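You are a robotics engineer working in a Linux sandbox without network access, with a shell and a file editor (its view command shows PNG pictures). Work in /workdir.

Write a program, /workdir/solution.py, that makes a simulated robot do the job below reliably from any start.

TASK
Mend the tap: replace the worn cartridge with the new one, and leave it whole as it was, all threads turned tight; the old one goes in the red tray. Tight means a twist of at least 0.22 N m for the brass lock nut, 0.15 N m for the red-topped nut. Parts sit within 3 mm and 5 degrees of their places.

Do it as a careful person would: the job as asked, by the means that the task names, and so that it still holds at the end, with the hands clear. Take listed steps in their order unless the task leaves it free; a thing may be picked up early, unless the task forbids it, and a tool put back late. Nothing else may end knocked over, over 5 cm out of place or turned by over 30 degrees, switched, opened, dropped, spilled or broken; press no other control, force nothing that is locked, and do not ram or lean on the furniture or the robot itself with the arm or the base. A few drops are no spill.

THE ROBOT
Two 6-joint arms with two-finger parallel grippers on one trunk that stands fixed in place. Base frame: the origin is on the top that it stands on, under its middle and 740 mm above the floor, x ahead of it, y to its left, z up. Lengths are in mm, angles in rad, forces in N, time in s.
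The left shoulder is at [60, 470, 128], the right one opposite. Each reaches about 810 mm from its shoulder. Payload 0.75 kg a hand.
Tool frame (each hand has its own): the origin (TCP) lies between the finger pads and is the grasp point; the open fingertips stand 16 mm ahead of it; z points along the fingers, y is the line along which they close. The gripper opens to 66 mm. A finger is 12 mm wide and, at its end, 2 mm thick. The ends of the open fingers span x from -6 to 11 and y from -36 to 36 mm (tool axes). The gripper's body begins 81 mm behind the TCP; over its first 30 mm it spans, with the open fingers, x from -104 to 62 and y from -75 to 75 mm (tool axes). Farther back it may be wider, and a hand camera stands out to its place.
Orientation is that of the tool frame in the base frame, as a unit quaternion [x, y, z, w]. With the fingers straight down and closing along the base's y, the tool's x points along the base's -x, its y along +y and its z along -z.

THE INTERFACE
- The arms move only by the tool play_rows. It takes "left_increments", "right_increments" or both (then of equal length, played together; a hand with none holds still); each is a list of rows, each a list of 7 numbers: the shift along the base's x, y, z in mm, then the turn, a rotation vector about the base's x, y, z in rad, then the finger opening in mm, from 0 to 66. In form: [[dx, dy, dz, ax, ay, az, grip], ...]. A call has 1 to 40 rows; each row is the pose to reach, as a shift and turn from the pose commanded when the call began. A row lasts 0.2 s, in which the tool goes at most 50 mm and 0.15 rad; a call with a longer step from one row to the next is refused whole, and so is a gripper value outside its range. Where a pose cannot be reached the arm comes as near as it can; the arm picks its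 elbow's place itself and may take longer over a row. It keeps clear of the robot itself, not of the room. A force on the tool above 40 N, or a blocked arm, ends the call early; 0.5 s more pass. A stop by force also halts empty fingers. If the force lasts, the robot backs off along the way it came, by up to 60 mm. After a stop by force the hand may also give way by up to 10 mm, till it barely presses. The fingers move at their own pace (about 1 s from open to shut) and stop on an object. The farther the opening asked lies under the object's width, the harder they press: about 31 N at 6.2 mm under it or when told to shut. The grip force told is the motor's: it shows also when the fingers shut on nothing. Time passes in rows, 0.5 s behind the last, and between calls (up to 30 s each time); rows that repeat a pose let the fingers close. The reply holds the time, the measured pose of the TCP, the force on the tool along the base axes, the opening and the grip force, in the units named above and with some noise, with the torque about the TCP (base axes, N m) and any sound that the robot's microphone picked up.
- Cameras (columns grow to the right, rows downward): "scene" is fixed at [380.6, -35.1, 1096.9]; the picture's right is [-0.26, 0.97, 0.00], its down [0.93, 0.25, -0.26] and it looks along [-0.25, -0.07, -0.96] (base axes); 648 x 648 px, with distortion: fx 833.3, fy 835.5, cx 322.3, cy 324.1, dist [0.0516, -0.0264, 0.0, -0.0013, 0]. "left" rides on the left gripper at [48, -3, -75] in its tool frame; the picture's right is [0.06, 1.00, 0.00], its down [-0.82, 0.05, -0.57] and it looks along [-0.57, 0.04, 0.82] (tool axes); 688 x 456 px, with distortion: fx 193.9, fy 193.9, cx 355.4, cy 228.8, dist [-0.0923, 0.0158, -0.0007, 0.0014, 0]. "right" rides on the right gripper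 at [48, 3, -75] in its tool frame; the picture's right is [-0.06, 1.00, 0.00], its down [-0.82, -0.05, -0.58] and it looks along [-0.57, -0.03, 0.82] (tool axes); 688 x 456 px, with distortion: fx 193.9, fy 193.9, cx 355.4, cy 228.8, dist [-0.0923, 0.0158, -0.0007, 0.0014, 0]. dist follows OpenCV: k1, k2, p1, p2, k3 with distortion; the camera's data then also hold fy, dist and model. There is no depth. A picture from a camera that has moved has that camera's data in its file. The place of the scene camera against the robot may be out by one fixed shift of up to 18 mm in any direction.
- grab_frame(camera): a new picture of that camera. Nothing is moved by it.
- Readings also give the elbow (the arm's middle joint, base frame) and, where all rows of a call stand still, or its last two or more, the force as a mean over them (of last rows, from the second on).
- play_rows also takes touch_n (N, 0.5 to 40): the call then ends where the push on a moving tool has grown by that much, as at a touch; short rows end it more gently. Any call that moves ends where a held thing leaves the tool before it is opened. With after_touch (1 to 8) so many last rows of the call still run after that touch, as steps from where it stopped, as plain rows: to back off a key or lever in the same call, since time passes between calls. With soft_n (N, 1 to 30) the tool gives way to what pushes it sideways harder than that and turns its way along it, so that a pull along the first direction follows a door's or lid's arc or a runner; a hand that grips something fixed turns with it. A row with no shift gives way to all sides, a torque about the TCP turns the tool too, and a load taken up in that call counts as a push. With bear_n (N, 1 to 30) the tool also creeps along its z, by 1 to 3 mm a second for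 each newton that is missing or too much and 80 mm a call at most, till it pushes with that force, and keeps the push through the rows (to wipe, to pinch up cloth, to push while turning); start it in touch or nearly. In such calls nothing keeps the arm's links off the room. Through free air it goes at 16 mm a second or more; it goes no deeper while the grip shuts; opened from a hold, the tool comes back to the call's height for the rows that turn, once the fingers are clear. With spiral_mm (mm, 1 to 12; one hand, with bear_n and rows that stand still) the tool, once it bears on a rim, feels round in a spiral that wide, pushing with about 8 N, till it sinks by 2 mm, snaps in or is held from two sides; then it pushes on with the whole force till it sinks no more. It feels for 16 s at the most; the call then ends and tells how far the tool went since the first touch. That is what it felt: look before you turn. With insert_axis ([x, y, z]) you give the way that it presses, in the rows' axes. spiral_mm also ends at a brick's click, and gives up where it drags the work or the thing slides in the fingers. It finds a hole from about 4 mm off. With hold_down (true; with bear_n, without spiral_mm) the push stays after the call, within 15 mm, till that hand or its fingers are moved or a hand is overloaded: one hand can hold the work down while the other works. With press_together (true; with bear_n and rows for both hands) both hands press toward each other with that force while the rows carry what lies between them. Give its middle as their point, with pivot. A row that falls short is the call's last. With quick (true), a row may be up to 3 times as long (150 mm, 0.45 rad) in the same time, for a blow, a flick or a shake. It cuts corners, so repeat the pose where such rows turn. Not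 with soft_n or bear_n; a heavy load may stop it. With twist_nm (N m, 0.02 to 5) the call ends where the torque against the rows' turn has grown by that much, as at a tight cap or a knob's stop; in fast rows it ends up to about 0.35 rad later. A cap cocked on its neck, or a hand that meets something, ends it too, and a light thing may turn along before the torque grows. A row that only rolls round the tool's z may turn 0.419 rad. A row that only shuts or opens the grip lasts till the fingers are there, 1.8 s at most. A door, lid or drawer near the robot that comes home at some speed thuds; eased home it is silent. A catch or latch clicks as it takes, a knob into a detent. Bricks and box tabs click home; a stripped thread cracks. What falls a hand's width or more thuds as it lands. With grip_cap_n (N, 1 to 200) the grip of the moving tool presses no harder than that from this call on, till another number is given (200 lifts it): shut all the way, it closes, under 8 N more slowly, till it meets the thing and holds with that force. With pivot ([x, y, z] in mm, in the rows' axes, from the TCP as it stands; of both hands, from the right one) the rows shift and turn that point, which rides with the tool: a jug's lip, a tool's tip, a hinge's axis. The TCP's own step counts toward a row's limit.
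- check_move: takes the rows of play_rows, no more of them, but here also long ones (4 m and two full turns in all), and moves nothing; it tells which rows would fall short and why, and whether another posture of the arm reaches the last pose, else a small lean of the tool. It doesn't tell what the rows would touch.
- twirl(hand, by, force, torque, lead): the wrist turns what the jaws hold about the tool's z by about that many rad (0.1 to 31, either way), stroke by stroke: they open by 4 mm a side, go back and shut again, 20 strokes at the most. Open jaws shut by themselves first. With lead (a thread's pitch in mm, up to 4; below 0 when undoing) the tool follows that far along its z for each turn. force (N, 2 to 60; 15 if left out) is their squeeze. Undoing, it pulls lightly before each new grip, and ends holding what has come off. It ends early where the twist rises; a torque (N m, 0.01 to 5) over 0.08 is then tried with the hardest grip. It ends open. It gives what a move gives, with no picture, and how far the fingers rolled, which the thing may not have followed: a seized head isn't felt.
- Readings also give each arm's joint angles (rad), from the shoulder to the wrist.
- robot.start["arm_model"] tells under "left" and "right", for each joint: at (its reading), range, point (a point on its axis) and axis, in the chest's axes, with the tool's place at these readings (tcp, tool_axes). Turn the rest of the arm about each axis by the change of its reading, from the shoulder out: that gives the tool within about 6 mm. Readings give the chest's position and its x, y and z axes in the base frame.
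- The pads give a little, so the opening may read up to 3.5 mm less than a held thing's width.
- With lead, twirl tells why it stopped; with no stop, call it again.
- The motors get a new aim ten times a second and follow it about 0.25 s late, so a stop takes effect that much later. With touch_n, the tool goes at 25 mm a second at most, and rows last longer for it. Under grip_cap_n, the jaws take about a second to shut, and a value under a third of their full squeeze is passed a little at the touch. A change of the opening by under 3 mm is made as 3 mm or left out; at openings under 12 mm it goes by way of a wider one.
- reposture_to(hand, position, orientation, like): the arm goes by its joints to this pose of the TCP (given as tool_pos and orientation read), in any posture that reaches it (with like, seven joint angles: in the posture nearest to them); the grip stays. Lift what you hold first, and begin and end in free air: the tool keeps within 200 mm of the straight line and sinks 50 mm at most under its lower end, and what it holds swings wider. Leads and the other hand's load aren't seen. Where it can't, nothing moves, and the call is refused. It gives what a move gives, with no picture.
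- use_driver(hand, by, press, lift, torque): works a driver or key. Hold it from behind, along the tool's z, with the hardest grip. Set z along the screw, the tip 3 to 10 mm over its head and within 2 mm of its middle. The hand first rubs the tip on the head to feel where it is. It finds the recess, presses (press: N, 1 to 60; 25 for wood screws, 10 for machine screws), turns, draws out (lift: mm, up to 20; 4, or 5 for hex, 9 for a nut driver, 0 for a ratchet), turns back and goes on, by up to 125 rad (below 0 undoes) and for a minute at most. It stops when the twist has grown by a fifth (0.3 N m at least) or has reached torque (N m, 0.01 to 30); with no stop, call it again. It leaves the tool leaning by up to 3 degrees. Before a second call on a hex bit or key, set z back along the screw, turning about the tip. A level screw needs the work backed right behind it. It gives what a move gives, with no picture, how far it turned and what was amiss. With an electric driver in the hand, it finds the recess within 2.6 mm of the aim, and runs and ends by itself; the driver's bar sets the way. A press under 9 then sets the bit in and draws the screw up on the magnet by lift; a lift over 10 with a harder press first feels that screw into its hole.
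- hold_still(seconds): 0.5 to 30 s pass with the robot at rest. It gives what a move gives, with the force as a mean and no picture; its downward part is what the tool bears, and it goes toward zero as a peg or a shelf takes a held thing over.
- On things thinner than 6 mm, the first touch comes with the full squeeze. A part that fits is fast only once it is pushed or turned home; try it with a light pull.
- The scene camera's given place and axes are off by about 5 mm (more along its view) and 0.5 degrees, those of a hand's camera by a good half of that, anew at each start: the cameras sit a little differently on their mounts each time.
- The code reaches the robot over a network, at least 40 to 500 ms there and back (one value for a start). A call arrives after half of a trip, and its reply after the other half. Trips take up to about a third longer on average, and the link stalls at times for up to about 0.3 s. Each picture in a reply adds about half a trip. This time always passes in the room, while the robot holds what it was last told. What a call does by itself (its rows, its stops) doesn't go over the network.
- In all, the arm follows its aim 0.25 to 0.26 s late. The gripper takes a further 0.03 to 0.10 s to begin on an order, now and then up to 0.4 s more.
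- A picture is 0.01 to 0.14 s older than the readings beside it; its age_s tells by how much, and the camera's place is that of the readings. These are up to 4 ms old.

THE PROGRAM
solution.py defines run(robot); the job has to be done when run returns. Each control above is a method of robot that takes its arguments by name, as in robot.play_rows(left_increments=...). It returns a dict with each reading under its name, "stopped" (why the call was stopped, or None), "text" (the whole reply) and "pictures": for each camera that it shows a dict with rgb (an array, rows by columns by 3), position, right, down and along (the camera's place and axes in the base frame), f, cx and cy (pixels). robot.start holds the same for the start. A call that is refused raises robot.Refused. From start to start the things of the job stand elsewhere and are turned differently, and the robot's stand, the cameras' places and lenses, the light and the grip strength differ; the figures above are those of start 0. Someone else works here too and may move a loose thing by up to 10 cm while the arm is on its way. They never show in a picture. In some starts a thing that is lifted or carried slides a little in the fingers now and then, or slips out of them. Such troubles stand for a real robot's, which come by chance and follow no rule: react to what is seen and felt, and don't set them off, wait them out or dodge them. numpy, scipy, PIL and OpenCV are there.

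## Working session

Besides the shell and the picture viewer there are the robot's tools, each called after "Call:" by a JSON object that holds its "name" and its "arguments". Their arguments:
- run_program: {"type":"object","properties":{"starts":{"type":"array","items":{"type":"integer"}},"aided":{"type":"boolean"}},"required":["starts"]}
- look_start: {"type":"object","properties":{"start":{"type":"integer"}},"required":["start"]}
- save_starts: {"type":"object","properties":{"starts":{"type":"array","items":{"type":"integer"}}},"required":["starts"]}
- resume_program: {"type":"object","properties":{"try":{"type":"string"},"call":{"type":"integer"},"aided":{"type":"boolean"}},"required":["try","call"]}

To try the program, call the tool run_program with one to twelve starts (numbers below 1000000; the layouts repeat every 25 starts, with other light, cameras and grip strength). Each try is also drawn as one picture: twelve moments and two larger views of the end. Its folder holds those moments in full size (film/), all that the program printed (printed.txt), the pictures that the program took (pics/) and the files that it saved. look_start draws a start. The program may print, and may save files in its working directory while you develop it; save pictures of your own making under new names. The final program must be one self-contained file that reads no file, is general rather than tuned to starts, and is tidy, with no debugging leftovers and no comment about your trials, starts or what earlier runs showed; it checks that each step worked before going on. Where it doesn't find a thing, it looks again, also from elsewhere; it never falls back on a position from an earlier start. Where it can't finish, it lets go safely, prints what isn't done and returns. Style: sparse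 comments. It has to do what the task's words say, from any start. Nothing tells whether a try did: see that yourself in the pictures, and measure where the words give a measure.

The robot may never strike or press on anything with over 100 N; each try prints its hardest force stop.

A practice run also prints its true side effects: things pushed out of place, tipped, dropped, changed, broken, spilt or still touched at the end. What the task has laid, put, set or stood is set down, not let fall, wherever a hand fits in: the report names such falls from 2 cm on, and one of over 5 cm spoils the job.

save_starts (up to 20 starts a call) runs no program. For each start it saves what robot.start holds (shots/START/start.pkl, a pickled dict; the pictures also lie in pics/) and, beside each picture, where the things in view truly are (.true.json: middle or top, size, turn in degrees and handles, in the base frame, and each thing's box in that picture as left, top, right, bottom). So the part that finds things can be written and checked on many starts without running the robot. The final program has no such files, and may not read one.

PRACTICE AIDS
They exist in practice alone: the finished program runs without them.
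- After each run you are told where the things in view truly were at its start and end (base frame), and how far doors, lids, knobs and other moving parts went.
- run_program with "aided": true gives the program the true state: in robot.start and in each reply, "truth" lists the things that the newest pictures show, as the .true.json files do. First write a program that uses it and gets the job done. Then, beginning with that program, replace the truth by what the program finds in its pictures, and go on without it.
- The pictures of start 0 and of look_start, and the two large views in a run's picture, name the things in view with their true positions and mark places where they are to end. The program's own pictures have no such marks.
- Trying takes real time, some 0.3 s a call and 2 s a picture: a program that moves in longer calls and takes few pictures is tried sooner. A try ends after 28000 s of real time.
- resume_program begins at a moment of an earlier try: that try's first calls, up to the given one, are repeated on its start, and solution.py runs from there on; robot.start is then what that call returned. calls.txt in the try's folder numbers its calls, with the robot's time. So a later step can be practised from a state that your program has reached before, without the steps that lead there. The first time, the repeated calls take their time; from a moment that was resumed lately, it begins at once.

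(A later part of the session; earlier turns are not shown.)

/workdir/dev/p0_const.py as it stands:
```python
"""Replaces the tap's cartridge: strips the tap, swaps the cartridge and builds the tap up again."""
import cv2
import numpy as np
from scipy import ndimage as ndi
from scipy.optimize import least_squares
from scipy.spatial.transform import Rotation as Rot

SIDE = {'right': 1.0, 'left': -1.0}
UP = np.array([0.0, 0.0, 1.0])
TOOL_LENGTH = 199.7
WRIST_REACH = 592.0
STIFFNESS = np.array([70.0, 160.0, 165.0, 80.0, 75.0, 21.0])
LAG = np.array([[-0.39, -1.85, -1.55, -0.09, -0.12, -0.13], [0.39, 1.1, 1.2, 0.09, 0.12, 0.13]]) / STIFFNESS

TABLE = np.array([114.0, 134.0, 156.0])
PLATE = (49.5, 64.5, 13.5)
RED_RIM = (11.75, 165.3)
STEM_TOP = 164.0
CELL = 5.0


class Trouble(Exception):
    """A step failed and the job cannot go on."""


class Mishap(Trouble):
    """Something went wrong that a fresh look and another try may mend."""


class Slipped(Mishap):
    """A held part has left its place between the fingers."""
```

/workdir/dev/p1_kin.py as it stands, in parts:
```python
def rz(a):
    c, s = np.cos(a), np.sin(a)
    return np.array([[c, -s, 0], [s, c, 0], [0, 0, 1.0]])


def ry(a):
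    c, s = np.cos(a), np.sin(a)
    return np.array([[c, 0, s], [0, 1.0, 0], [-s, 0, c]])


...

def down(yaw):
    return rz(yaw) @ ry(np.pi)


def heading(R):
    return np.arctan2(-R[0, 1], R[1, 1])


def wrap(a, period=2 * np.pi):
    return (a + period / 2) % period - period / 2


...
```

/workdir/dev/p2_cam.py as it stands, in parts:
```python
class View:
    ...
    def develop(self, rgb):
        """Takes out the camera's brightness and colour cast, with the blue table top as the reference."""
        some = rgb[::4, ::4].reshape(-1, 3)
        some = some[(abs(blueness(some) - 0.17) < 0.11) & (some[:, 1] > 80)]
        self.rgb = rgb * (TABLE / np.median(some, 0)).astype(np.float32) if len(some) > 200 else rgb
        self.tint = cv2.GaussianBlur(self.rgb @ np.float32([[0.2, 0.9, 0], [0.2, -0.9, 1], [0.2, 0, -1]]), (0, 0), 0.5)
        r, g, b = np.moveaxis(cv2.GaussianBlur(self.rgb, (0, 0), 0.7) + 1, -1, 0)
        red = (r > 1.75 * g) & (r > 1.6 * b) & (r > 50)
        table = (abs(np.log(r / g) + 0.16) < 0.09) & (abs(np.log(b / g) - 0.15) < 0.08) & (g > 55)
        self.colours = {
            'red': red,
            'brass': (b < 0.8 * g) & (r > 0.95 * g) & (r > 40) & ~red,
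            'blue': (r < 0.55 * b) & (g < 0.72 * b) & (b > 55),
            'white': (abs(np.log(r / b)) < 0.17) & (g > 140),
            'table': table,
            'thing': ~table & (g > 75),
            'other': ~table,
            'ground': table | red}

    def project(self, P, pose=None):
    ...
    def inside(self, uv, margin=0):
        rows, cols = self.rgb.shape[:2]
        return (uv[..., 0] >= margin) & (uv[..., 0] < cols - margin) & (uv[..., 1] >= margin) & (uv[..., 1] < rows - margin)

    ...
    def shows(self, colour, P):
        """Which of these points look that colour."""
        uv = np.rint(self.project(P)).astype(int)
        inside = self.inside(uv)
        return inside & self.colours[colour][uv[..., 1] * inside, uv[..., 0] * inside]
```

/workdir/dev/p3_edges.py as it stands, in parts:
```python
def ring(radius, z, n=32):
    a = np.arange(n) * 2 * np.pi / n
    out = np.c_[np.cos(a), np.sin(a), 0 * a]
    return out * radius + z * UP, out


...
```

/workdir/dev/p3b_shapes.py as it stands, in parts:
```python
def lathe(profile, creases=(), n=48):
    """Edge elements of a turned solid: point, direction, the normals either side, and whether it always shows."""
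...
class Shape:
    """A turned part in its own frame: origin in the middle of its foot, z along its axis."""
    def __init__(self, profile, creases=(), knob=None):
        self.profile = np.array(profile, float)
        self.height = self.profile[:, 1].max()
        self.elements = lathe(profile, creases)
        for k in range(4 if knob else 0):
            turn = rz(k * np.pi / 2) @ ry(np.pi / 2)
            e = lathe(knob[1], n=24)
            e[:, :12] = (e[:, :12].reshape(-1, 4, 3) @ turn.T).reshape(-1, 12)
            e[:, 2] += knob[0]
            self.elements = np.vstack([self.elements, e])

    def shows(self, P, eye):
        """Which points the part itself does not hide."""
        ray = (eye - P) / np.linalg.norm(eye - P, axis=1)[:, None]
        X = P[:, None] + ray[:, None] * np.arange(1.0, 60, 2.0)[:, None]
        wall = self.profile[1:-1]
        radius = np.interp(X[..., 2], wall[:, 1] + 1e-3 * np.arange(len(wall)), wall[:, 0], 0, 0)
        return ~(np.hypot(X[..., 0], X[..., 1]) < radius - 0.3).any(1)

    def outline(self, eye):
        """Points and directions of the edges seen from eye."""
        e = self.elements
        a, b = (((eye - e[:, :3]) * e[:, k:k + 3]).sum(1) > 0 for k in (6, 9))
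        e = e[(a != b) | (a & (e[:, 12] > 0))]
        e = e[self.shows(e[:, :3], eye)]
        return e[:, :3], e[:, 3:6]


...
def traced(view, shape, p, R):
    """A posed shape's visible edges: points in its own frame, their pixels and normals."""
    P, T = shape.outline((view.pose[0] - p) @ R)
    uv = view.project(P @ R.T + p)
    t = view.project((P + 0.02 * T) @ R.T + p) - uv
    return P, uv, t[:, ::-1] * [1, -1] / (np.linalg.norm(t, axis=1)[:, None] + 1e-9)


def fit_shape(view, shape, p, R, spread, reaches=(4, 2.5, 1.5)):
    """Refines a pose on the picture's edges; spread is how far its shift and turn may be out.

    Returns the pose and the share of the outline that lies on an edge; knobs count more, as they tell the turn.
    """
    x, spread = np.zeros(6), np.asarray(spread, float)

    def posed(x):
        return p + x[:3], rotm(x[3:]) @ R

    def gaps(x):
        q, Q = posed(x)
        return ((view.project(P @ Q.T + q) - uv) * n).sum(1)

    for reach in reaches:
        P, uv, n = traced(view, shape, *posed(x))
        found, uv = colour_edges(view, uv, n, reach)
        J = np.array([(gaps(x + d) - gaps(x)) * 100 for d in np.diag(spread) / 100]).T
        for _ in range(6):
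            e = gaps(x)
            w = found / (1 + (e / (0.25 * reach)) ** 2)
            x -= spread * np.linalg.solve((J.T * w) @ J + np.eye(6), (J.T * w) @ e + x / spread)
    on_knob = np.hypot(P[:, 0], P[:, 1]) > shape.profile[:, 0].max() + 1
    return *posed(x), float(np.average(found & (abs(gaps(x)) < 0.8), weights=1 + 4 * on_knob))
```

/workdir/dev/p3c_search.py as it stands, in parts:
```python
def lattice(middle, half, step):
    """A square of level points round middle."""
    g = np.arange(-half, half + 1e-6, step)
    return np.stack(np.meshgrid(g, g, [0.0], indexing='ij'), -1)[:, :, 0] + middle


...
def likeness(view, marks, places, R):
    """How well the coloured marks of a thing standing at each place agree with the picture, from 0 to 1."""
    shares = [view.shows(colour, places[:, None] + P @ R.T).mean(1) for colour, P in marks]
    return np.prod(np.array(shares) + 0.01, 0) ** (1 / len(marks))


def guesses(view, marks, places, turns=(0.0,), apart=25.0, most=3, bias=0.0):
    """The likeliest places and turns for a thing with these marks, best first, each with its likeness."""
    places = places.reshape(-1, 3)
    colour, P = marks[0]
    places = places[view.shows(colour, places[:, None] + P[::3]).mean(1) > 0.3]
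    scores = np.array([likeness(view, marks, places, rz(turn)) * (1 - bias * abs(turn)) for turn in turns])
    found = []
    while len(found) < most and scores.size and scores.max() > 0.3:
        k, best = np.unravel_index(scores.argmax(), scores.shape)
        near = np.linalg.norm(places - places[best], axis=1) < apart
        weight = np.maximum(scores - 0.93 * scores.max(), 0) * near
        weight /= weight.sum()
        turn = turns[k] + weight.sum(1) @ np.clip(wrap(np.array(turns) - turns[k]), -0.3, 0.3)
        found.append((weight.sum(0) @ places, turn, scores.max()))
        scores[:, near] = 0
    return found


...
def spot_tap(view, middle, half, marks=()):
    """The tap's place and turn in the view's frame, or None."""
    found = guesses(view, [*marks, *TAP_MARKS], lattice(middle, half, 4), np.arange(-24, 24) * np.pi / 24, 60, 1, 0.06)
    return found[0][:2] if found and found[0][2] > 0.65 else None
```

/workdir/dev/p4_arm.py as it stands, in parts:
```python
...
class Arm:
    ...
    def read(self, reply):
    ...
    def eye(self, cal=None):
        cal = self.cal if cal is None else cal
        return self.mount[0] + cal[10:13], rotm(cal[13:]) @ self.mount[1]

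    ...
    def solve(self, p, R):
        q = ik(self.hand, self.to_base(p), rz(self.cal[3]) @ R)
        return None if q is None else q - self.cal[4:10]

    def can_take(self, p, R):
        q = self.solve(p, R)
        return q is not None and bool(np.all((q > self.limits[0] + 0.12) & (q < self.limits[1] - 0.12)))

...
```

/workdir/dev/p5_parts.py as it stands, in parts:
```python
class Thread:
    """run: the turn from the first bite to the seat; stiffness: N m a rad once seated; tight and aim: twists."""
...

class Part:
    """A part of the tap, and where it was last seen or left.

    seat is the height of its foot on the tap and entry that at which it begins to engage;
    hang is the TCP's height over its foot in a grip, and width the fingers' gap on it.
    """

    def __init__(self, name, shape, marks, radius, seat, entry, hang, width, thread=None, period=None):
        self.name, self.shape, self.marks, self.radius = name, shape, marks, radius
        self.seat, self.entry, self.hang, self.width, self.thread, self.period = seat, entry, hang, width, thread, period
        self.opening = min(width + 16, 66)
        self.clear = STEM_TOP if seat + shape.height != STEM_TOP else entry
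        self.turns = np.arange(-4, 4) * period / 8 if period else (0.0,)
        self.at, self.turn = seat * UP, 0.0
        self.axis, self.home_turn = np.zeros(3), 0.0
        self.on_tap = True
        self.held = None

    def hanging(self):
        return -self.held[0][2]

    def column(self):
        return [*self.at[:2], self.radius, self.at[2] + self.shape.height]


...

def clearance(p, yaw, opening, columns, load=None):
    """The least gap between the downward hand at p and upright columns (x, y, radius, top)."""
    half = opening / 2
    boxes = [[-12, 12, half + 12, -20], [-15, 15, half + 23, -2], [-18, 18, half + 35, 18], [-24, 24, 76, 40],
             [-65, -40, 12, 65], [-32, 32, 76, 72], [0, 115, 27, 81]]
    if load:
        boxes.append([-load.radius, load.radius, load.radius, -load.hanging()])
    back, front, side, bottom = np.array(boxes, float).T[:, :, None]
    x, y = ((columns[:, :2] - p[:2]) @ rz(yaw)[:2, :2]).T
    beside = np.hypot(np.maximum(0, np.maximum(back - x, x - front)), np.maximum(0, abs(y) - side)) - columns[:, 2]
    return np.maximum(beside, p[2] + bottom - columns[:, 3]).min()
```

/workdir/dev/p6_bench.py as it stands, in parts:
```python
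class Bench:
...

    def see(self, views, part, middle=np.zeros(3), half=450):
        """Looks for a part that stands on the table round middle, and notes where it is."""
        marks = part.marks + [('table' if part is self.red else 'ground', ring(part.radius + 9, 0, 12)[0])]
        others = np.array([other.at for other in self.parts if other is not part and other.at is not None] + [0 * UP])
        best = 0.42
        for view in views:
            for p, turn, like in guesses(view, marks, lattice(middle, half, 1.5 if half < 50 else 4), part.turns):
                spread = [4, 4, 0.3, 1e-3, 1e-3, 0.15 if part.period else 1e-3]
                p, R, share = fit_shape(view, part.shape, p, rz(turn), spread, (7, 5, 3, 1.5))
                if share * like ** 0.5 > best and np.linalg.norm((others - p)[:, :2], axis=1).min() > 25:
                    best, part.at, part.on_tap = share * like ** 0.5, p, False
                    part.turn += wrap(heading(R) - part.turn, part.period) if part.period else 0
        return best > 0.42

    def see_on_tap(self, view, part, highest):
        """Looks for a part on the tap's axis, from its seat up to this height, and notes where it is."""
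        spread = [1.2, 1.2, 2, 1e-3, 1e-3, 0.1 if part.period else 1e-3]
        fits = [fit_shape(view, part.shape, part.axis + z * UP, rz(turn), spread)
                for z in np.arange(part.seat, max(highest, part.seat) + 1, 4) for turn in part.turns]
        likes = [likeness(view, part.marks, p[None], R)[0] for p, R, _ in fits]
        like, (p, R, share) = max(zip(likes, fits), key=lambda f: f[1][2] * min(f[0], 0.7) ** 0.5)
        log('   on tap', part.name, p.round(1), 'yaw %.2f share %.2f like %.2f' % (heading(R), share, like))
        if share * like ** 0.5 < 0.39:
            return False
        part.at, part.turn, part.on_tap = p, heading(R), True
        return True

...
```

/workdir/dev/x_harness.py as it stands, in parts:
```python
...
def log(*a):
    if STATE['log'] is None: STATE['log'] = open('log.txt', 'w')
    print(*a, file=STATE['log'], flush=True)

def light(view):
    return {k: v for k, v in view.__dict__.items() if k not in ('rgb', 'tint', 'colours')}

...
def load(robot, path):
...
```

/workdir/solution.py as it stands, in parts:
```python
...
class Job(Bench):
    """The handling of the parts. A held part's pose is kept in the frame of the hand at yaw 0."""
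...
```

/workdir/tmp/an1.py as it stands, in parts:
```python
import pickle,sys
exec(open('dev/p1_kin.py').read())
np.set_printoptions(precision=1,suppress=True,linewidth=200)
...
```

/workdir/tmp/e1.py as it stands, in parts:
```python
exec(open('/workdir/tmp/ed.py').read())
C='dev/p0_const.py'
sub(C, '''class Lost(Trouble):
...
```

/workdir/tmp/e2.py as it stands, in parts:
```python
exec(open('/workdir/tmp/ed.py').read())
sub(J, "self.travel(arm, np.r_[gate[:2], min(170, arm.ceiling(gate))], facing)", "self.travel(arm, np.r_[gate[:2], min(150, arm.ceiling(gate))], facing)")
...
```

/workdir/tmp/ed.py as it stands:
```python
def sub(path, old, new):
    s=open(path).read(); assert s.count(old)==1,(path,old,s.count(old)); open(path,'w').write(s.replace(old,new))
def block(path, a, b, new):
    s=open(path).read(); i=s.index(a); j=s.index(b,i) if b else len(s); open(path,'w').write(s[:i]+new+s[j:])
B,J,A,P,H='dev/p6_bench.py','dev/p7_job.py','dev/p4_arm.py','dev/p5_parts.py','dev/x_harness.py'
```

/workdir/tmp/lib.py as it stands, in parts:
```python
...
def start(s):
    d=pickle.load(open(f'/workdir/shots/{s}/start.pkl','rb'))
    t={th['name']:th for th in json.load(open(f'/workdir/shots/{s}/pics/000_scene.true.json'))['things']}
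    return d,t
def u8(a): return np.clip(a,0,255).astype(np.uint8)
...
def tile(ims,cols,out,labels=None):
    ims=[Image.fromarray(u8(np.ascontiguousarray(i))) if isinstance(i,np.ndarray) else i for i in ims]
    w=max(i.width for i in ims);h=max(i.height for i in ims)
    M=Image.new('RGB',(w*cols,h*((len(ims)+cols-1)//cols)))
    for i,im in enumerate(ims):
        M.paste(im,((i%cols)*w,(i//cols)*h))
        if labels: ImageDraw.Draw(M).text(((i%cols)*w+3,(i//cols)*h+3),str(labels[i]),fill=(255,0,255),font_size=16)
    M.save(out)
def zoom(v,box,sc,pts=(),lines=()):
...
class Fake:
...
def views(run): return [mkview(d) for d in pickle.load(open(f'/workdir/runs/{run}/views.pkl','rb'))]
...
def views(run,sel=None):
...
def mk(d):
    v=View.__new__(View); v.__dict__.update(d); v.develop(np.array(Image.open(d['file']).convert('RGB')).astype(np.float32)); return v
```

```bash
cd /workdir; cat > tmp/r1.py <<'E'
exec(open('/workdir/tmp/lib.py').read())
ims=[];lab=[]
for run in ('031_start0','031_start10','031_start4','031_start16'):
    V=views(run,lambda d:'red-topped' in d['label'] and 'recover' in d['label'])
    for v in V[:3]:
        ims.append(u8(v.rgb[20:420,130:600])); lab.append('%s %d'%(run,v.call))
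tile(ims,3,'/workdir/tmp/a.png',lab)
E
python3 tmp/r1.py
```

```text
(no output)
```

View /workdir/tmp/a.png

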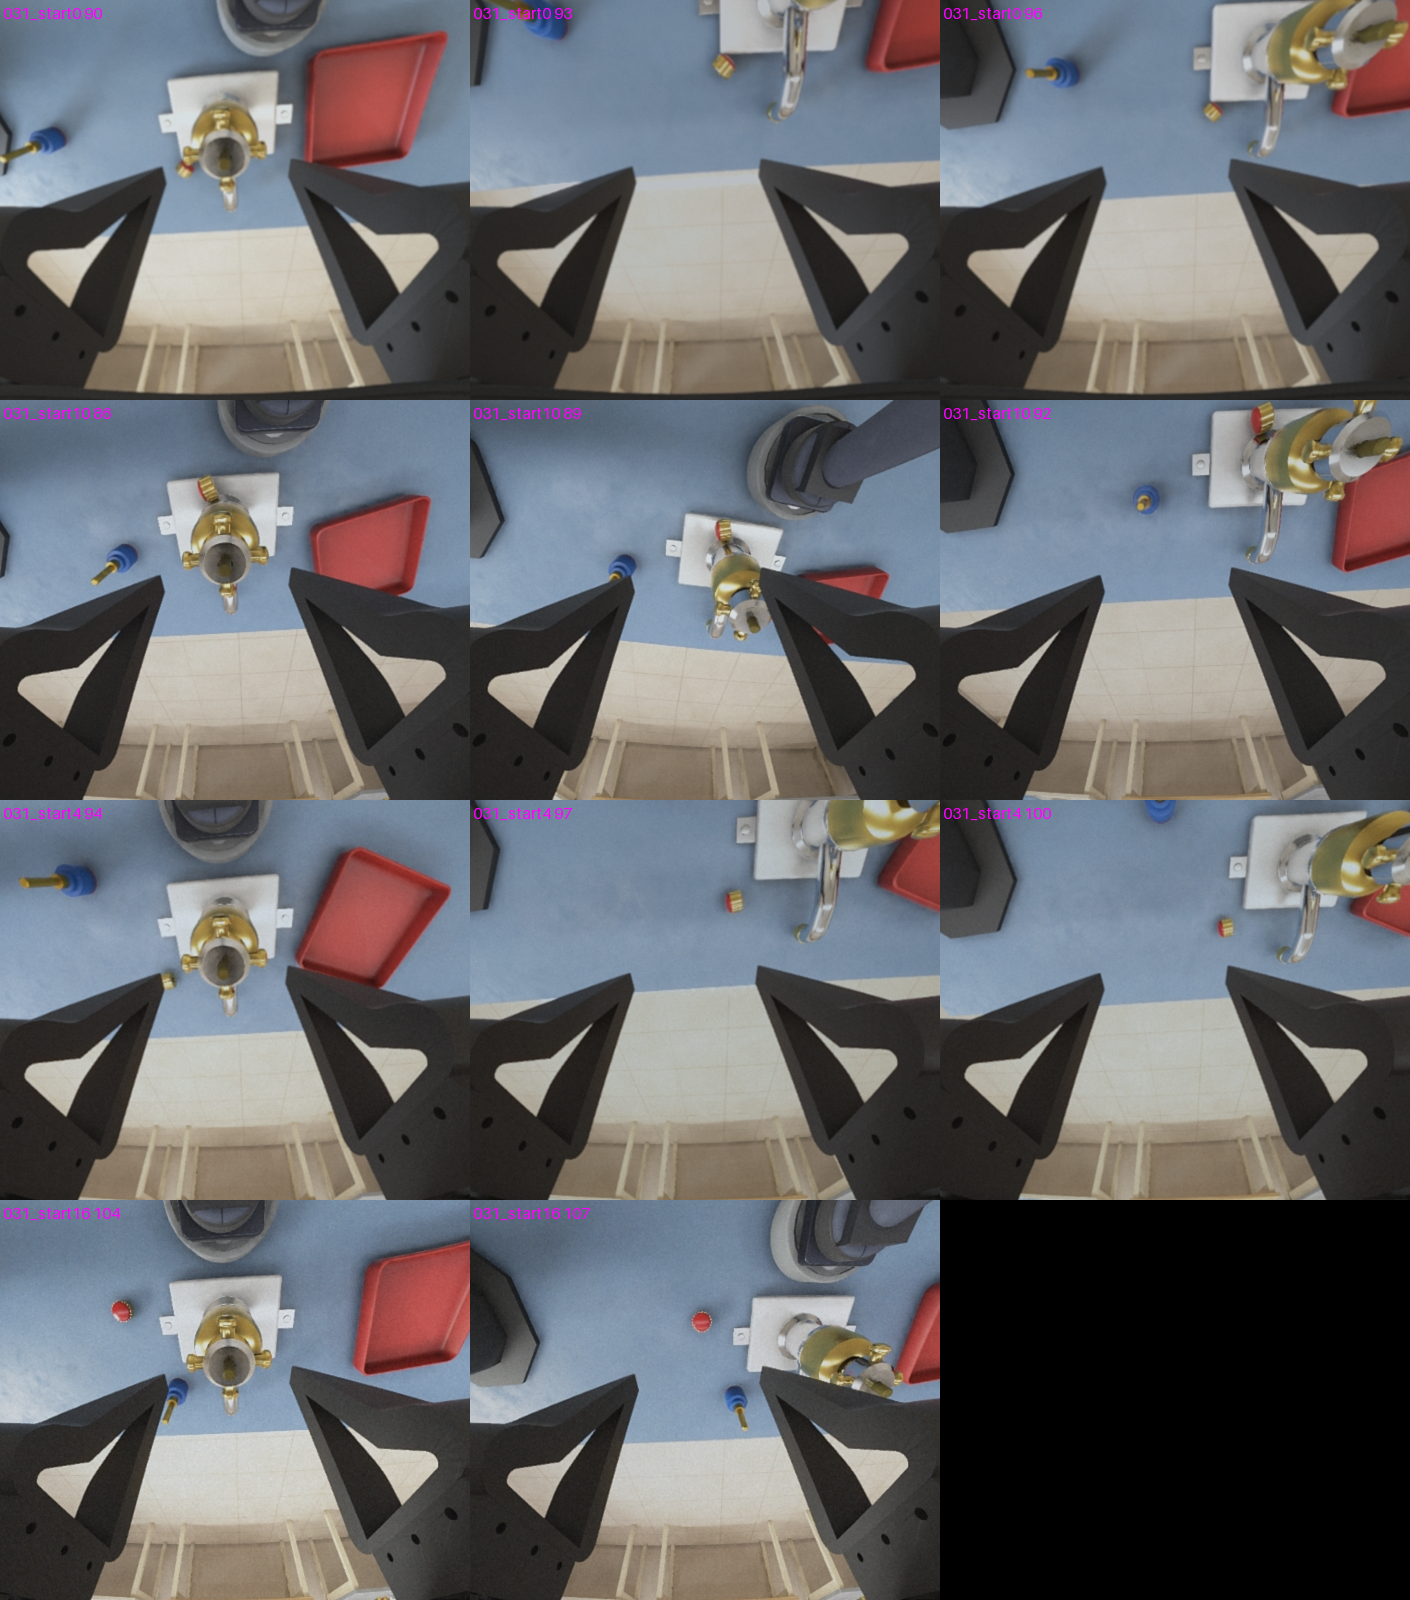

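```bash
cd /workdir; cat > tmp/r2.py <<'E'
exec(open('/workdir/tmp/lib.py').read())
j=Job(Fake(start(0)[0])); a=j.arms[0]
def dn(y,t): return rz(y)@ry(np.pi+t)
for pos in ((115,-150),(200,-100),(200,-250),(50,-200),(220,30),(150,-300)):
    print(pos,'dist %.0f'%np.linalg.norm(np.array(pos)-[60,-470]))
    for t in (38,0,-47,-55):
        s=''
        for y in np.arange(-180,181,10):
            ok=True;q5=9
            for z,f in ((22,1),(100,1),(160,1),(160,.5)):
                R=dn(np.radians(y),np.radians(t*f)); p=np.array([*pos,z],float)
                q=a.solve(p,R)
                ok&=a.can_take(p,R)
                if q is not None: q5=min(q5,q[4])
            s+='.' if not ok else '#' if q5>0.45 else 'o' if q5>0.3 else '-'
        print('  %4d'%t,s)
print('       '+''.join('%-9d'%y for y in range(-180,181,90)))
E
python3 tmp/r2.py
```

```text
(115, -150) dist 325
    38 .........-o##########################
     0 ..........###########################
   -47 ...........##############-.-o########
   -55 .............############...#########
(200, -100) dist 396
    38 ........-o#############.....#########
     0 .........############################
   -47 ............###########o-.-o#########
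   -55 .............###########..-##########
(200, -250) dist 261
    38 .......-o############################
     0 .......##############################
   -47 .........##############-.o###########
   -55 .........#############....###########
(50, -200) dist 270
    38 ..........-o#########################
     0 ...........##########################
   -47 ............##############o.-########
   -55 ............##############...########
(220, 30) dist 525
    38 .........o########...............####
     0 .........############################
   -47 ...............########o---o########.
   -55 ...............########o-.-o########.
(150, -300) dist 192
    38 .........############################
     0 ........#############################
   -47 ..........############......#########
   -55 ...........##########.......#########
       -180     -90      0        90       180      
```

```bash
cd /workdir; cp -r dev bak/dev_0545; python3 - <<'E'
exec(open('/workdir/tmp/ed.py').read())
C='dev/p3c_search.py'
sub(C,"turn = turns[k] + weight.sum(1) @ np.clip(wrap(np.array(turns) - turns[k]), -0.3, 0.3)",
      "turn = turns[k] + weight.sum(1) @ np.clip(wrap(turns - turns[k], period), -0.3, 0.3)")
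sub(C,'''def guesses(view, marks, places, turns=(0.0,), apart=25.0, most=3, bias=0.0):
    """The likeliest places and turns for a thing with these marks, best first, each with its likeness."""
    places = places.reshape(-1, 3)
''','''def turns_in(period, step=0.2):
    count = int(round(period / step)) if period else 1
    return (np.arange(count) - count // 2) * (period or 0) / count


def guesses(view, marks, places, period=None, step=0.2, apart=25.0, most=3, bias=0.0):
    """The likeliest places and turns for a thing with these marks, best first, each with its likeness."""
    places, turns = places.reshape(-1, 3), turns_in(period, step)
''')
sub(C,"wrap(turns - turns[k], period)","wrap(turns - turns[k], period or 1)")
sub(C,"lattice(middle, half, 4), np.arange(-24, 24) * np.pi / 24, 60, 1, 0.06)","lattice(middle, half, 4), 2 * np.pi, 0.13, 60, 1, 0.06)")
sub('dev/p2_cam.py','''        self.colours = {
            'red': red,''','''        white = (abs(np.log(r / b)) < 0.17) & (g > 140)
        self.colours = {
            'red': red,''')
sub('dev/p2_cam.py',"""'white': (abs(np.log(r / b)) < 0.17) & (g > 140),""","""'white': white,""")
sub('dev/p2_cam.py',"""'ground': table | red}""","""'pale': table | white,
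            'ground': table | white | red}""")
sub('dev/p1_kin.py',"""def down(yaw):
    return rz(yaw) @ ry(np.pi)""","""def down(yaw, tilt=0.0):
    return rz(yaw) @ ry(np.pi + tilt)""")
block(P,'class Part:','def clearance','''class Rest:
    """A way for a part to rest, with its top leaning by tilt towards x.

    The origin is on the ground under the point of the axis where a leaning hand grips it.
    stroke is the tilt at which that hand ends when it turns the part towards upright.
    """

    def __init__(self, part, tilt, marks=None, ground='ground', stroke=-0.82):
        self.tilt, self.stroke = tilt, stroke
        level = tilt in (0, np.pi)
        self.period = part.period if level else 2 * np.pi
        self.R = ry(tilt) @ rz(0 if level else (part.period or 0) / 2)
        along = min(19, part.hang - 10, part.shape.height - 12 if tilt == np.pi else 99)
        body = part.shape.elements[:, :3] @ self.R.T - along * self.R[:, 2]
        self.height, self.top = -body[:, 2].min(), np.ptp(body[:, 2])
        self.foot = self.height * UP - along * self.R[:, 2]
        self.radius = np.linalg.norm(body[:, :2], axis=1).max()
        out = ring(1, 0, 12)[1]
        rim = body[(body @ out.T).argmax(0)] * [1, 1, 0] + 9 * out
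        self.marks = [(colour, P @ self.R.T + self.foot) for colour, P in marks or part.marks] + [(ground, rim)]

    def pose(self, at, turn):
        return at + rz(turn) @ self.foot, rz(turn) @ self.R


class Part:
    """A part of the tap, and where it was last seen or left.

    seat is the height of its foot on the tap and entry that at which it begins to engage;
    hang is the TCP's height over its foot in a grip, and width the fingers' gap on it.
    """

    def __init__(self, name, shape, marks, seat, entry, hang, width, thread=None, period=None):
        self.name, self.shape, self.marks = name, shape, marks
        self.seat, self.entry, self.hang, self.width, self.thread, self.period = seat, entry, hang, width, thread, period
        self.opening = min(width + 16, 66)
        self.clear = STEM_TOP if seat + shape.height != STEM_TOP else entry
        self.upright = self.rest = Rest(self, 0)
        self.toppled = [Rest(self, np.pi / 2), Rest(self, np.pi)]
        self.radius = self.upright.radius
        self.at, self.turn = seat * UP, 0.0
        self.axis, self.home_turn = np.zeros(3), 0.0
        self.on_tap = True
        self.held = None

    def hanging(self):
        return -self.held[0][2]

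    def column(self):
        return [*self.at[:2], self.rest.radius, self.at[2] + self.rest.top]


def tap_parts():
    """The red nut, handle, dome, lock nut, worn cartridge and new cartridge."""
    def band(radius, z):
        return ring(radius, z, 12)[0]

    stem = ('brass', np.array([[0, 0, z] for z in (42, 46, 56, 68, 80.0)]))
    cartridge = Shape([(0, 0), (15.75, 0), (15.9, 29.5), (10.65, 29.51), (10.65, 38.5), (6.65, 38.51), (6.65, 48.7),
                       (3.78, 48.71), (3.78, 88), (0, 88)])
    cross = Shape([(4.35, 8), (4.35, 0), (11.5, 0), (16, 6), (17.6, 23.2), (14.2, 28), (4.35, 28), (4.35, 20)], (1, 2, 4, 5, 6),
                  (17, [(4, 17.5), (4.001, 21.5), (5.8, 25.2), (5.8, 27.9), (4, 28.8), (0, 29.1)]))
    cap = Shape([(4, 8), (4, 0), (12, 0), (12, 12.9), (8, 15.5), (0, 16.5)], (1, 3))
    bell = Shape([(25.5, 10), (25.5, 0), (28, 0), (28.2, 18), (26.5, 36.7), (23.3, 39.2), (12.25, 41.8), (12.25, 30)], (1, 4, 6))
    sleeve = Shape([(20.5, 10), (20.5, 0), (23.5, 0), (23.5, 28.9), (11.95, 28.9), (11.95, 20)], (1, 3, 4))
    red = Part('red-topped nut', cap, [('red', band(8, 14.5))], 152, STEM_TOP, 21.8, 23.5, Thread(18.9, 2.4, 0.74, 0.15, 0.22))
    handle = Part('cross handle', cross, [('other', band(10, 28)), ('brass', ring(25, 18, 4)[0])],
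                  124, STEM_TOP, 27.5, 33.1, period=np.pi / 2)
    dome = Part('dome cover', bell, [('brass', np.vstack([band(23, 38), band(24, 8)])), ('other', band(25, 36))], 79, 111, 29.4, 55.2)
    lock = Part('lock nut', sleeve, [('brass', band(20, 29))], 81, 93, 28, 46.5, Thread(19.1, 4.4, 2.6, 0.22, 0.36))
    worn = Part('worn cartridge', cartridge, [('brass', band(11, 20)), stem], 76, 92, 39, 30.5)
    new = Part('new cartridge', cartridge, [('blue', band(11, 15)), stem], 76, 92, 39, 30.5)

    red.upright = red.rest = Rest(red, 0, ground='pale')
    red.toppled = [Rest(red, np.pi / 2, [('brass', band(7, 6)), ('red', np.array([[-4, y, 15] for y in (-5, 0, 5)]))]),
                   Rest(red, np.pi, [('brass', band(8, 1))])]
    handle.toppled = [Rest(handle, 0.82, stroke=LEAN - 0.82), Rest(handle, np.pi, stroke=-0.96)]
    worn.toppled, new.toppled = worn.toppled[:1], new.toppled[:1]
    return red, handle, dome, lock, worn, new


''')
sub('dev/p0_const.py',"CELL = 5.0\n","CELL = 5.0\nPIVOT = np.array([2.0, 0.0, 10.0])\nLEAN = 0.66\n")
block(B,'    def see(self','    def see_on_tap','''    def grounded(self, P):
        """These places, at the height of the table, the plate or the tray's floor."""
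        on_plate = (abs(P[..., :2]) < PLATE[:2]).all(-1)
        in_tray = self.tray is not None and np.linalg.norm((P - self.tray)[..., :2], axis=-1) < 72
        return P * [1, 1, 0] + np.where(on_plate, PLATE[2], 4.0 * in_tray)[..., None] * UP

    def hidden(self, part, p, eye):
        """Whether the tap or another part stands at p or between p and the eye."""
        columns = np.array([[0, 0, 22, 92]] + [other.column() for other in self.parts if other is not part and other.at is not None])
        ray = np.linspace(p, eye, 40)[:, None]
        return ((np.linalg.norm(ray[..., :2] - columns[:, :2], axis=2) < columns[:, 2]) & (ray[..., 2] < columns[:, 3])).any()

    def sightings(self, view, part, rest, places):
        """Where the part may lie in this way, as (score, place, turn)."""
        for at, turn, _ in guesses(view, rest.marks, places, rest.period):
            if not self.hidden(part, at + rest.height * UP, view.pose[0]):
                spread = [4, 4, 0.3, 1e-3, 1e-3, 0.15 if rest.period else 1e-3]
                p, R, share = fit_shape(view, part.shape, *rest.pose(at, turn), spread, (7, 5, 3, 1.5))
                turn = heading(R @ rest.R.T)
                at = p - rz(turn) @ rest.foot
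                yield share * likeness(view, rest.marks, at[None], rz(turn))[0] ** 0.5, at, turn

    def see(self, views, part, middle=np.zeros(3), half=450):
        """Looks for a part on the table round middle, and notes where it is and how it rests."""
        places, best = self.grounded(lattice(middle, half, 1.5 if half < 50 else 4)), 0.42
        for view in views:
            for rest in [part.upright] + part.toppled:
                for score, at, turn in self.sightings(view, part, rest, places):
                    if score > best:
                        best, part.at, part.rest, part.on_tap = score, at, rest, False
                        part.turn += wrap(turn - part.turn, rest.period) if rest.period else 0
        return best > 0.42

''')
sub(B,"for turn in part.turns]","for turn in turns_in(part.period)]")
E
cat > tmp/r3.py <<'E'
exec(open('/workdir/tmp/lib.py').read())
import collections,time
from multiprocessing import Pool
S=pickle.load(open('/workdir/tmp/set2.pkl','rb'))
D0=start(0)[0]
def one(d):
    v=None; out=[]
    for k,(ce,yaw,tilt) in d['tr'].items():
        ce=np.array(ce,float)
        if ce[2]>60: continue
        if tilt<20 and (hash((d['call'],k))%5): continue
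        if np.linalg.norm(ce-d['pose'][0])>330: continue
        v=v or mk(d)
        uv=v.project(ce)
        if not v.inside(uv,25) or ((ce-v.pose[0])@v.pose[1])[2]<40 or not v.shows('thing',ce[None]+lattice(0*UP,8,4).reshape(-1,3)).mean()>0.2 or uv[1]>215: continue
        j=Job(Fake(D0)); part=j.parts[k]
        for p in j.parts: p.at=None
        if ce[2]>0 and k==4 and abs(ce[2]-20)<1.5 or abs(ce[2]-48)<1.5: j.tray=ce*[1,1,0]
        pl=j.grounded(lattice(ce,40,2.5))
        r=[max(j.sightings(v,part,rest,pl),key=lambda s:s[0],default=(0,ce*0,0)) for rest in [part.upright]+part.toppled]
        true=0 if tilt<20 else 2 if tilt>150 else 1
        out.append(dict(k=k,true=true,sc=[x[0] for x in r],at=[x[1] for x in r],turn=[x[2] for x in r],ce=ce,dist=np.linalg.norm(ce-v.pose[0]),run=d['run'],call=d['call'],file=d['file']))
    return out
if __name__=='__main__':
    t=time.time()
    with Pool(2) as p: R=sum(p.map(one,S,8),[])
    pickle.dump(R,open('/workdir/tmp/r3.pkl','wb'))
    G=collections.defaultdict(list)
    for r in R: G[r['k'],r['true']].append(r)
    for key in sorted(G):
        sc=np.array([r['sc'] for r in G[key]]); t_=key[1]
        other=np.delete(sc,t_,1).max(1); seen=sc.max(1)>0.42
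        print(key,'n',len(sc),'seen',seen.sum(),'right',(seen&(sc.argmax(1)==t_)).sum(),'true score q',np.quantile(sc[:,t_],[.1,.5,.9]),'other q',np.quantile(other,[.5,.9,1]),'ratio',np.sort(other[seen]/np.maximum(sc[seen,t_],.01))[::-1][:6])
    print(time.time()-t)
E
timeout 550 python3 tmp/r3.py
```

```text
(1, 0) n 49 seen 44 right 44 true score q [0.43 0.74 0.81] other q [0.46 0.59 0.71] ratio [0.94 0.93 0.84 0.8  0.79 0.76]
(1, 1) n 10 seen 8 right 8 true score q [0.35 0.58 0.65] other q [0.26 0.33 0.36] ratio [0.5  0.46 0.45 0.44 0.42 0.36]
(1, 2) n 17 seen 16 right 13 true score q [0.24 0.63 0.65] other q [0.46 0.51 0.58] ratio [2.27 1.76 1.67 0.91 0.83 0.79]
(2, 0) n 20 seen 20 right 20 true score q [0.74 0.83 0.88] other q [0.54 0.6  0.61] ratio [0.7  0.7  0.68 0.68 0.68 0.67]
(2, 1) n 20 seen 9 right 9 true score q [0.19 0.38 0.6 ] other q [0.28 0.34 0.42] ratio [0.94 0.8  0.73 0.67 0.65 0.54]
(2, 2) n 28 seen 27 right 24 true score q [0.43 0.54 0.63] other q [0.42 0.47 0.53] ratio [1.67 1.14 1.02 0.97 0.95 0.94]
(3, 0) n 20 seen 16 right 16 true score q [0.15 0.74 0.81] other q [0.31 0.46 0.5 ] ratio [0.57 0.57 0.57 0.56 0.56 0.56]
(3, 1) n 13 seen 2 right 2 true score q [0.14 0.25 0.44] other q [0.27 0.33 0.35] ratio [0.68 0.59]
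(3, 2) n 5 seen 5 right 3 true score q [0.32 0.49 0.53] other q [0.47 0.48 0.48] ratio [1.59 1.32 0.96 0.93 0.81]
(4, 0) n 18 seen 16 right 16 true score q [0.59 0.8  0.87] other q [0.4  0.64 0.71] ratio [0.85 0.8  0.76 0.73 0.73 0.72]
(4, 1) n 7 seen 7 right 7 true score q [0.73 0.87 0.94] other q [0.29 0.33 0.36] ratio [0.43 0.41 0.33 0.31 0.31 0.3 ]
(5, 0) n 46 seen 42 right 42 true score q [0.58 0.68 0.84] other q [0.3  0.49 0.55] ratio [0.69 0.65 0.64 0.63 0.6  0.6 ]
(5, 1) n 42 seen 35 right 35 true score q [0.39 0.76 0.82] other q [0.19 0.38 0.42] ratio [0.55 0.53 0.52 0.51 0.48 0.46]
23.851868867874146
```

```bash
cd /workdir; cat > tmp/r4.py <<'E'
exec(open('/workdir/tmp/lib.py').read())
S={(d['run'],d['call']):d for d in pickle.load(open('/workdir/tmp/set2.pkl','rb'))}
R=pickle.load(open('/workdir/tmp/r3.pkl','rb'))
j=Job(Fake(start(0)[0]))
ims=[];lab=[]
for key in eval(sys.argv[1]):
    L=[r for r in R if (r['k'],r['true'])==key]
    L=sorted(L,key=lambda r:r['sc'][key[1]])
    for r in [L[int(i)] for i in np.linspace(0,len(L)-1,6)]:
        v=mk(S[r['run'],r['call']]); part=j.parts[r['k']]; rest=([part.upright]+part.toppled)[r['true']]
        uv=v.project(r['ce']); h=45*194/r['dist']; pts=[]; like=[]
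        if r['sc'][r['true']]>0:
            at,turn=r['at'][r['true']],r['turn'][r['true']]
            pts=[(traced(v,part.shape,*rest.pose(at,turn))[1],(255,0,255))]+[(v.project(P@rz(turn).T+at),(0,255,0)) for _,P in rest.marks]
            like=[round(float(v.shows(c,P@rz(turn).T+at).mean()),1) for c,P in rest.marks]
        ims.append(zoom(v,(uv[0]-h,uv[1]-h,uv[0]+h,uv[1]+h),125/h,pts)); lab.append('%s %d %s\n%s'%(r['run'][9:],r['call'],np.array(r['sc']),like))
tile(ims,6,'/workdir/tmp/a.png',lab)
E
python3 tmp/r4.py "[(2,1),(3,1),(2,2),(3,2),(1,2),(1,1)]"
```

```text
(no output)
```

View /workdir/tmp/a.png

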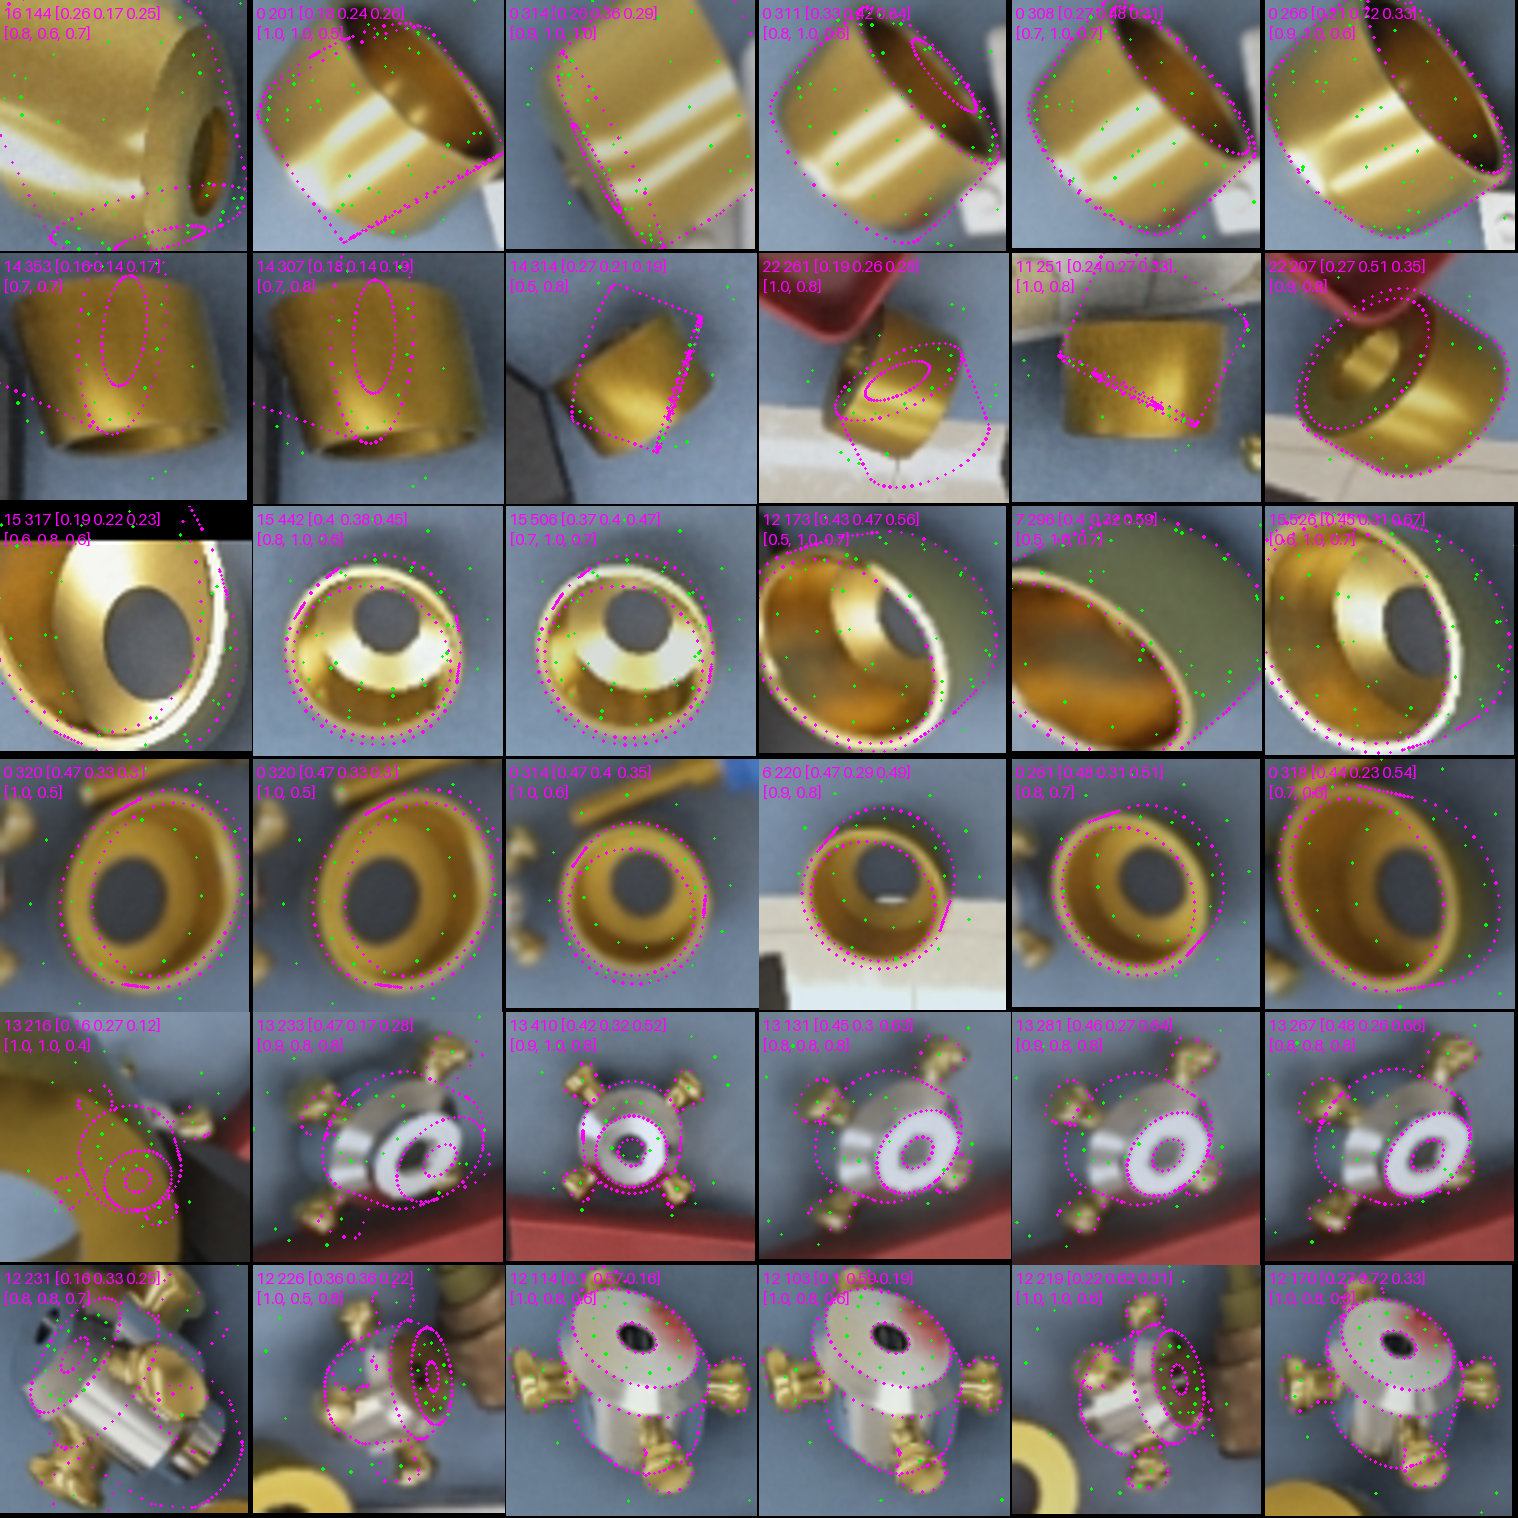

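```bash
cd /workdir; python3 - <<'E'
exec(open('/workdir/tmp/ed.py').read())
Sh='dev/p3b_shapes.py'
sub(Sh,'''        self.elements = lathe(profile, creases)
''','''        self.elements = lathe(profile, creases)
        self.solid = ndi.binary_erosion(cv2.fillPoly(np.zeros((400, 160), np.uint8), [np.rint(4 * self.profile + 4).astype(np.int32)], 1))
''')
block(Sh,"        X = P[:, None] + ray[:, None]","    def outline",'''        X = P[:, None] + ray[:, None] * np.arange(1.0, 60, 1.5)[:, None]
        cell = np.rint(4 * np.array([X[..., 2], np.hypot(X[..., 0], X[..., 1]) + 0.15]) + 4).astype(int)
        return ~self.solid[cell[0].clip(0, 399), cell[1].clip(0, 159)].any(1)

''')
sub(Sh,'''def fit_shape(''','''def align(view, shape, p, R, shifts):
    """How well the best of these shifts lays a posed shape's outline on the picture's edges, and that shift."""
    _, uv, n = traced(view, shape, p, R)
    middle = p + R[:, 2] * shape.height / 2
    uv = np.rint(uv[::2] + (view.project(middle + shifts) - view.project(middle))[:, None]).astype(int)
    inside = view.inside(uv)
    agree = (view.grain[uv[..., 1] * inside, uv[..., 0] * inside] * (n[::2] @ [1, -1j]) ** 2).real
    scores = (agree * inside).mean(1)
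    return scores.max(), shifts[scores.argmax()]


def fit_shape(''')
sub('dev/p2_cam.py','''        r, g, b = np.moveaxis(''','''        slope = (cv2.Sobel(self.tint, -1, 1, 0) + 1j * cv2.Sobel(self.tint, -1, 0, 1)) / 8
        self.grain = ndi.gaussian_filter((slope ** 2).sum(2) / ((abs(slope) ** 2).sum(2) + 25), 0.8)
        r, g, b = np.moveaxis(''')
sub(H,"('rgb', 'tint', 'colours')","('rgb', 'tint', 'colours', 'grain')")
block(B,'    def sightings(','    def see(self','''    def sightings(self, view, part, rest, places):
        """Where the part may lie in this way, as (score, place, turn)."""
        spread = [4, 4, 0.3, 1e-3, 1e-3, 0.15 if rest.period else 1e-3]
        shifts = lattice(0 * UP, part.radius / 2, 1.2).reshape(-1, 3)
        for near, _, _ in guesses(view, rest.marks, places, rest.period):
            if self.hidden(part, near + rest.height * UP, view.pose[0]):
                continue
            tries = [(*align(view, part.shape, *rest.pose(near, turn), shifts), turn) for turn in turns_in(rest.period)]
            for _, shift, turn in sorted(tries, key=lambda t: -t[0])[:3]:
                p, R, share = fit_shape(view, part.shape, *rest.pose(self.grounded(near + shift), turn), spread, (5, 3, 2, 1.5))
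                turn = heading(R @ rest.R.T)
                at = p - rz(turn) @ rest.foot
                yield share * likeness(view, rest.marks, at[None], rz(turn))[0] ** 0.5, at, turn

''')
block(P,"    bell = Shape(","    red = Part(",'''    bell = Shape([(12.25, 38), (24.5, 32), (25.5, 0), (28, 0), (28.2, 18), (26.5, 36.7), (23.3, 39.2), (12.25, 41.8), (12.25, 38), (24.5, 32)], (2, 5, 7))
    sleeve = Shape([(11.95, 22), (20.5, 22), (20.5, 0), (23.5, 0), (23.5, 28.9), (11.95, 28.9), (11.95, 22), (20.5, 22)], (2, 4, 5))
''')
E
timeout 550 python3 tmp/r3.py;  python3 tmp/r4.py "[(2,1),(3,1),(2,2),(3,2),(1,2),(1,1)]"
```

```text
(1, 0) n 49 seen 45 right 45 true score q [0.43 0.75 0.81] other q [0.47 0.59 0.72] ratio [0.94 0.93 0.82 0.81 0.78 0.78]
(1, 1) n 10 seen 9 right 9 true score q [0.44 0.6  0.72] other q [0.27 0.33 0.34] ratio [0.58 0.53 0.52 0.49 0.47 0.44]
(1, 2) n 17 seen 16 right 16 true score q [0.49 0.64 0.67] other q [0.47 0.52 0.58] ratio [0.92 0.87 0.84 0.79 0.79 0.77]
(2, 0) n 20 seen 20 right 20 true score q [0.68 0.75 0.79] other q [0.46 0.56 0.61] ratio [0.76 0.75 0.7  0.7  0.68 0.65]
(2, 1) n 20 seen 16 right 16 true score q [0.3  0.61 0.69] other q [0.27 0.3  0.42] ratio [0.68 0.56 0.48 0.47 0.45 0.45]
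(2, 2) n 28 seen 26 right 26 true score q [0.51 0.57 0.63] other q [0.41 0.49 0.53] ratio [0.99 0.97 0.95 0.9  0.83 0.82]
(3, 0) n 20 seen 16 right 16 true score q [0.32 0.66 0.77] other q [0.34 0.47 0.51] ratio [0.7  0.65 0.61 0.6  0.58 0.53]
(3, 1) n 13 seen 13 right 13 true score q [0.55 0.71 0.81] other q [0.24 0.28 0.34] ratio [0.58 0.52 0.48 0.44 0.39 0.35]
(3, 2) n 5 seen 5 right 5 true score q [0.49 0.55 0.61] other q [0.33 0.4  0.43] ratio [0.89 0.67 0.6  0.55 0.5 ]
(4, 0) n 18 seen 16 right 16 true score q [0.59 0.81 0.87] other q [0.37 0.65 0.7 ] ratio [0.83 0.79 0.76 0.73 0.73 0.72]
(4, 1) n 7 seen 7 right 7 true score q [0.73 0.86 0.94] other q [0.29 0.35 0.37] ratio [0.44 0.43 0.35 0.33 0.32 0.31]
(5, 0) n 46 seen 43 right 43 true score q [0.6  0.68 0.84] other q [0.3  0.49 0.55] ratio [0.77 0.69 0.65 0.63 0.62 0.6 ]
(5, 1) n 42 seen 42 right 42 true score q [0.61 0.77 0.82] other q [0.11 0.38 0.4 ] ratio [0.55 0.54 0.52 0.51 0.49 0.47]
58.12438941001892
```

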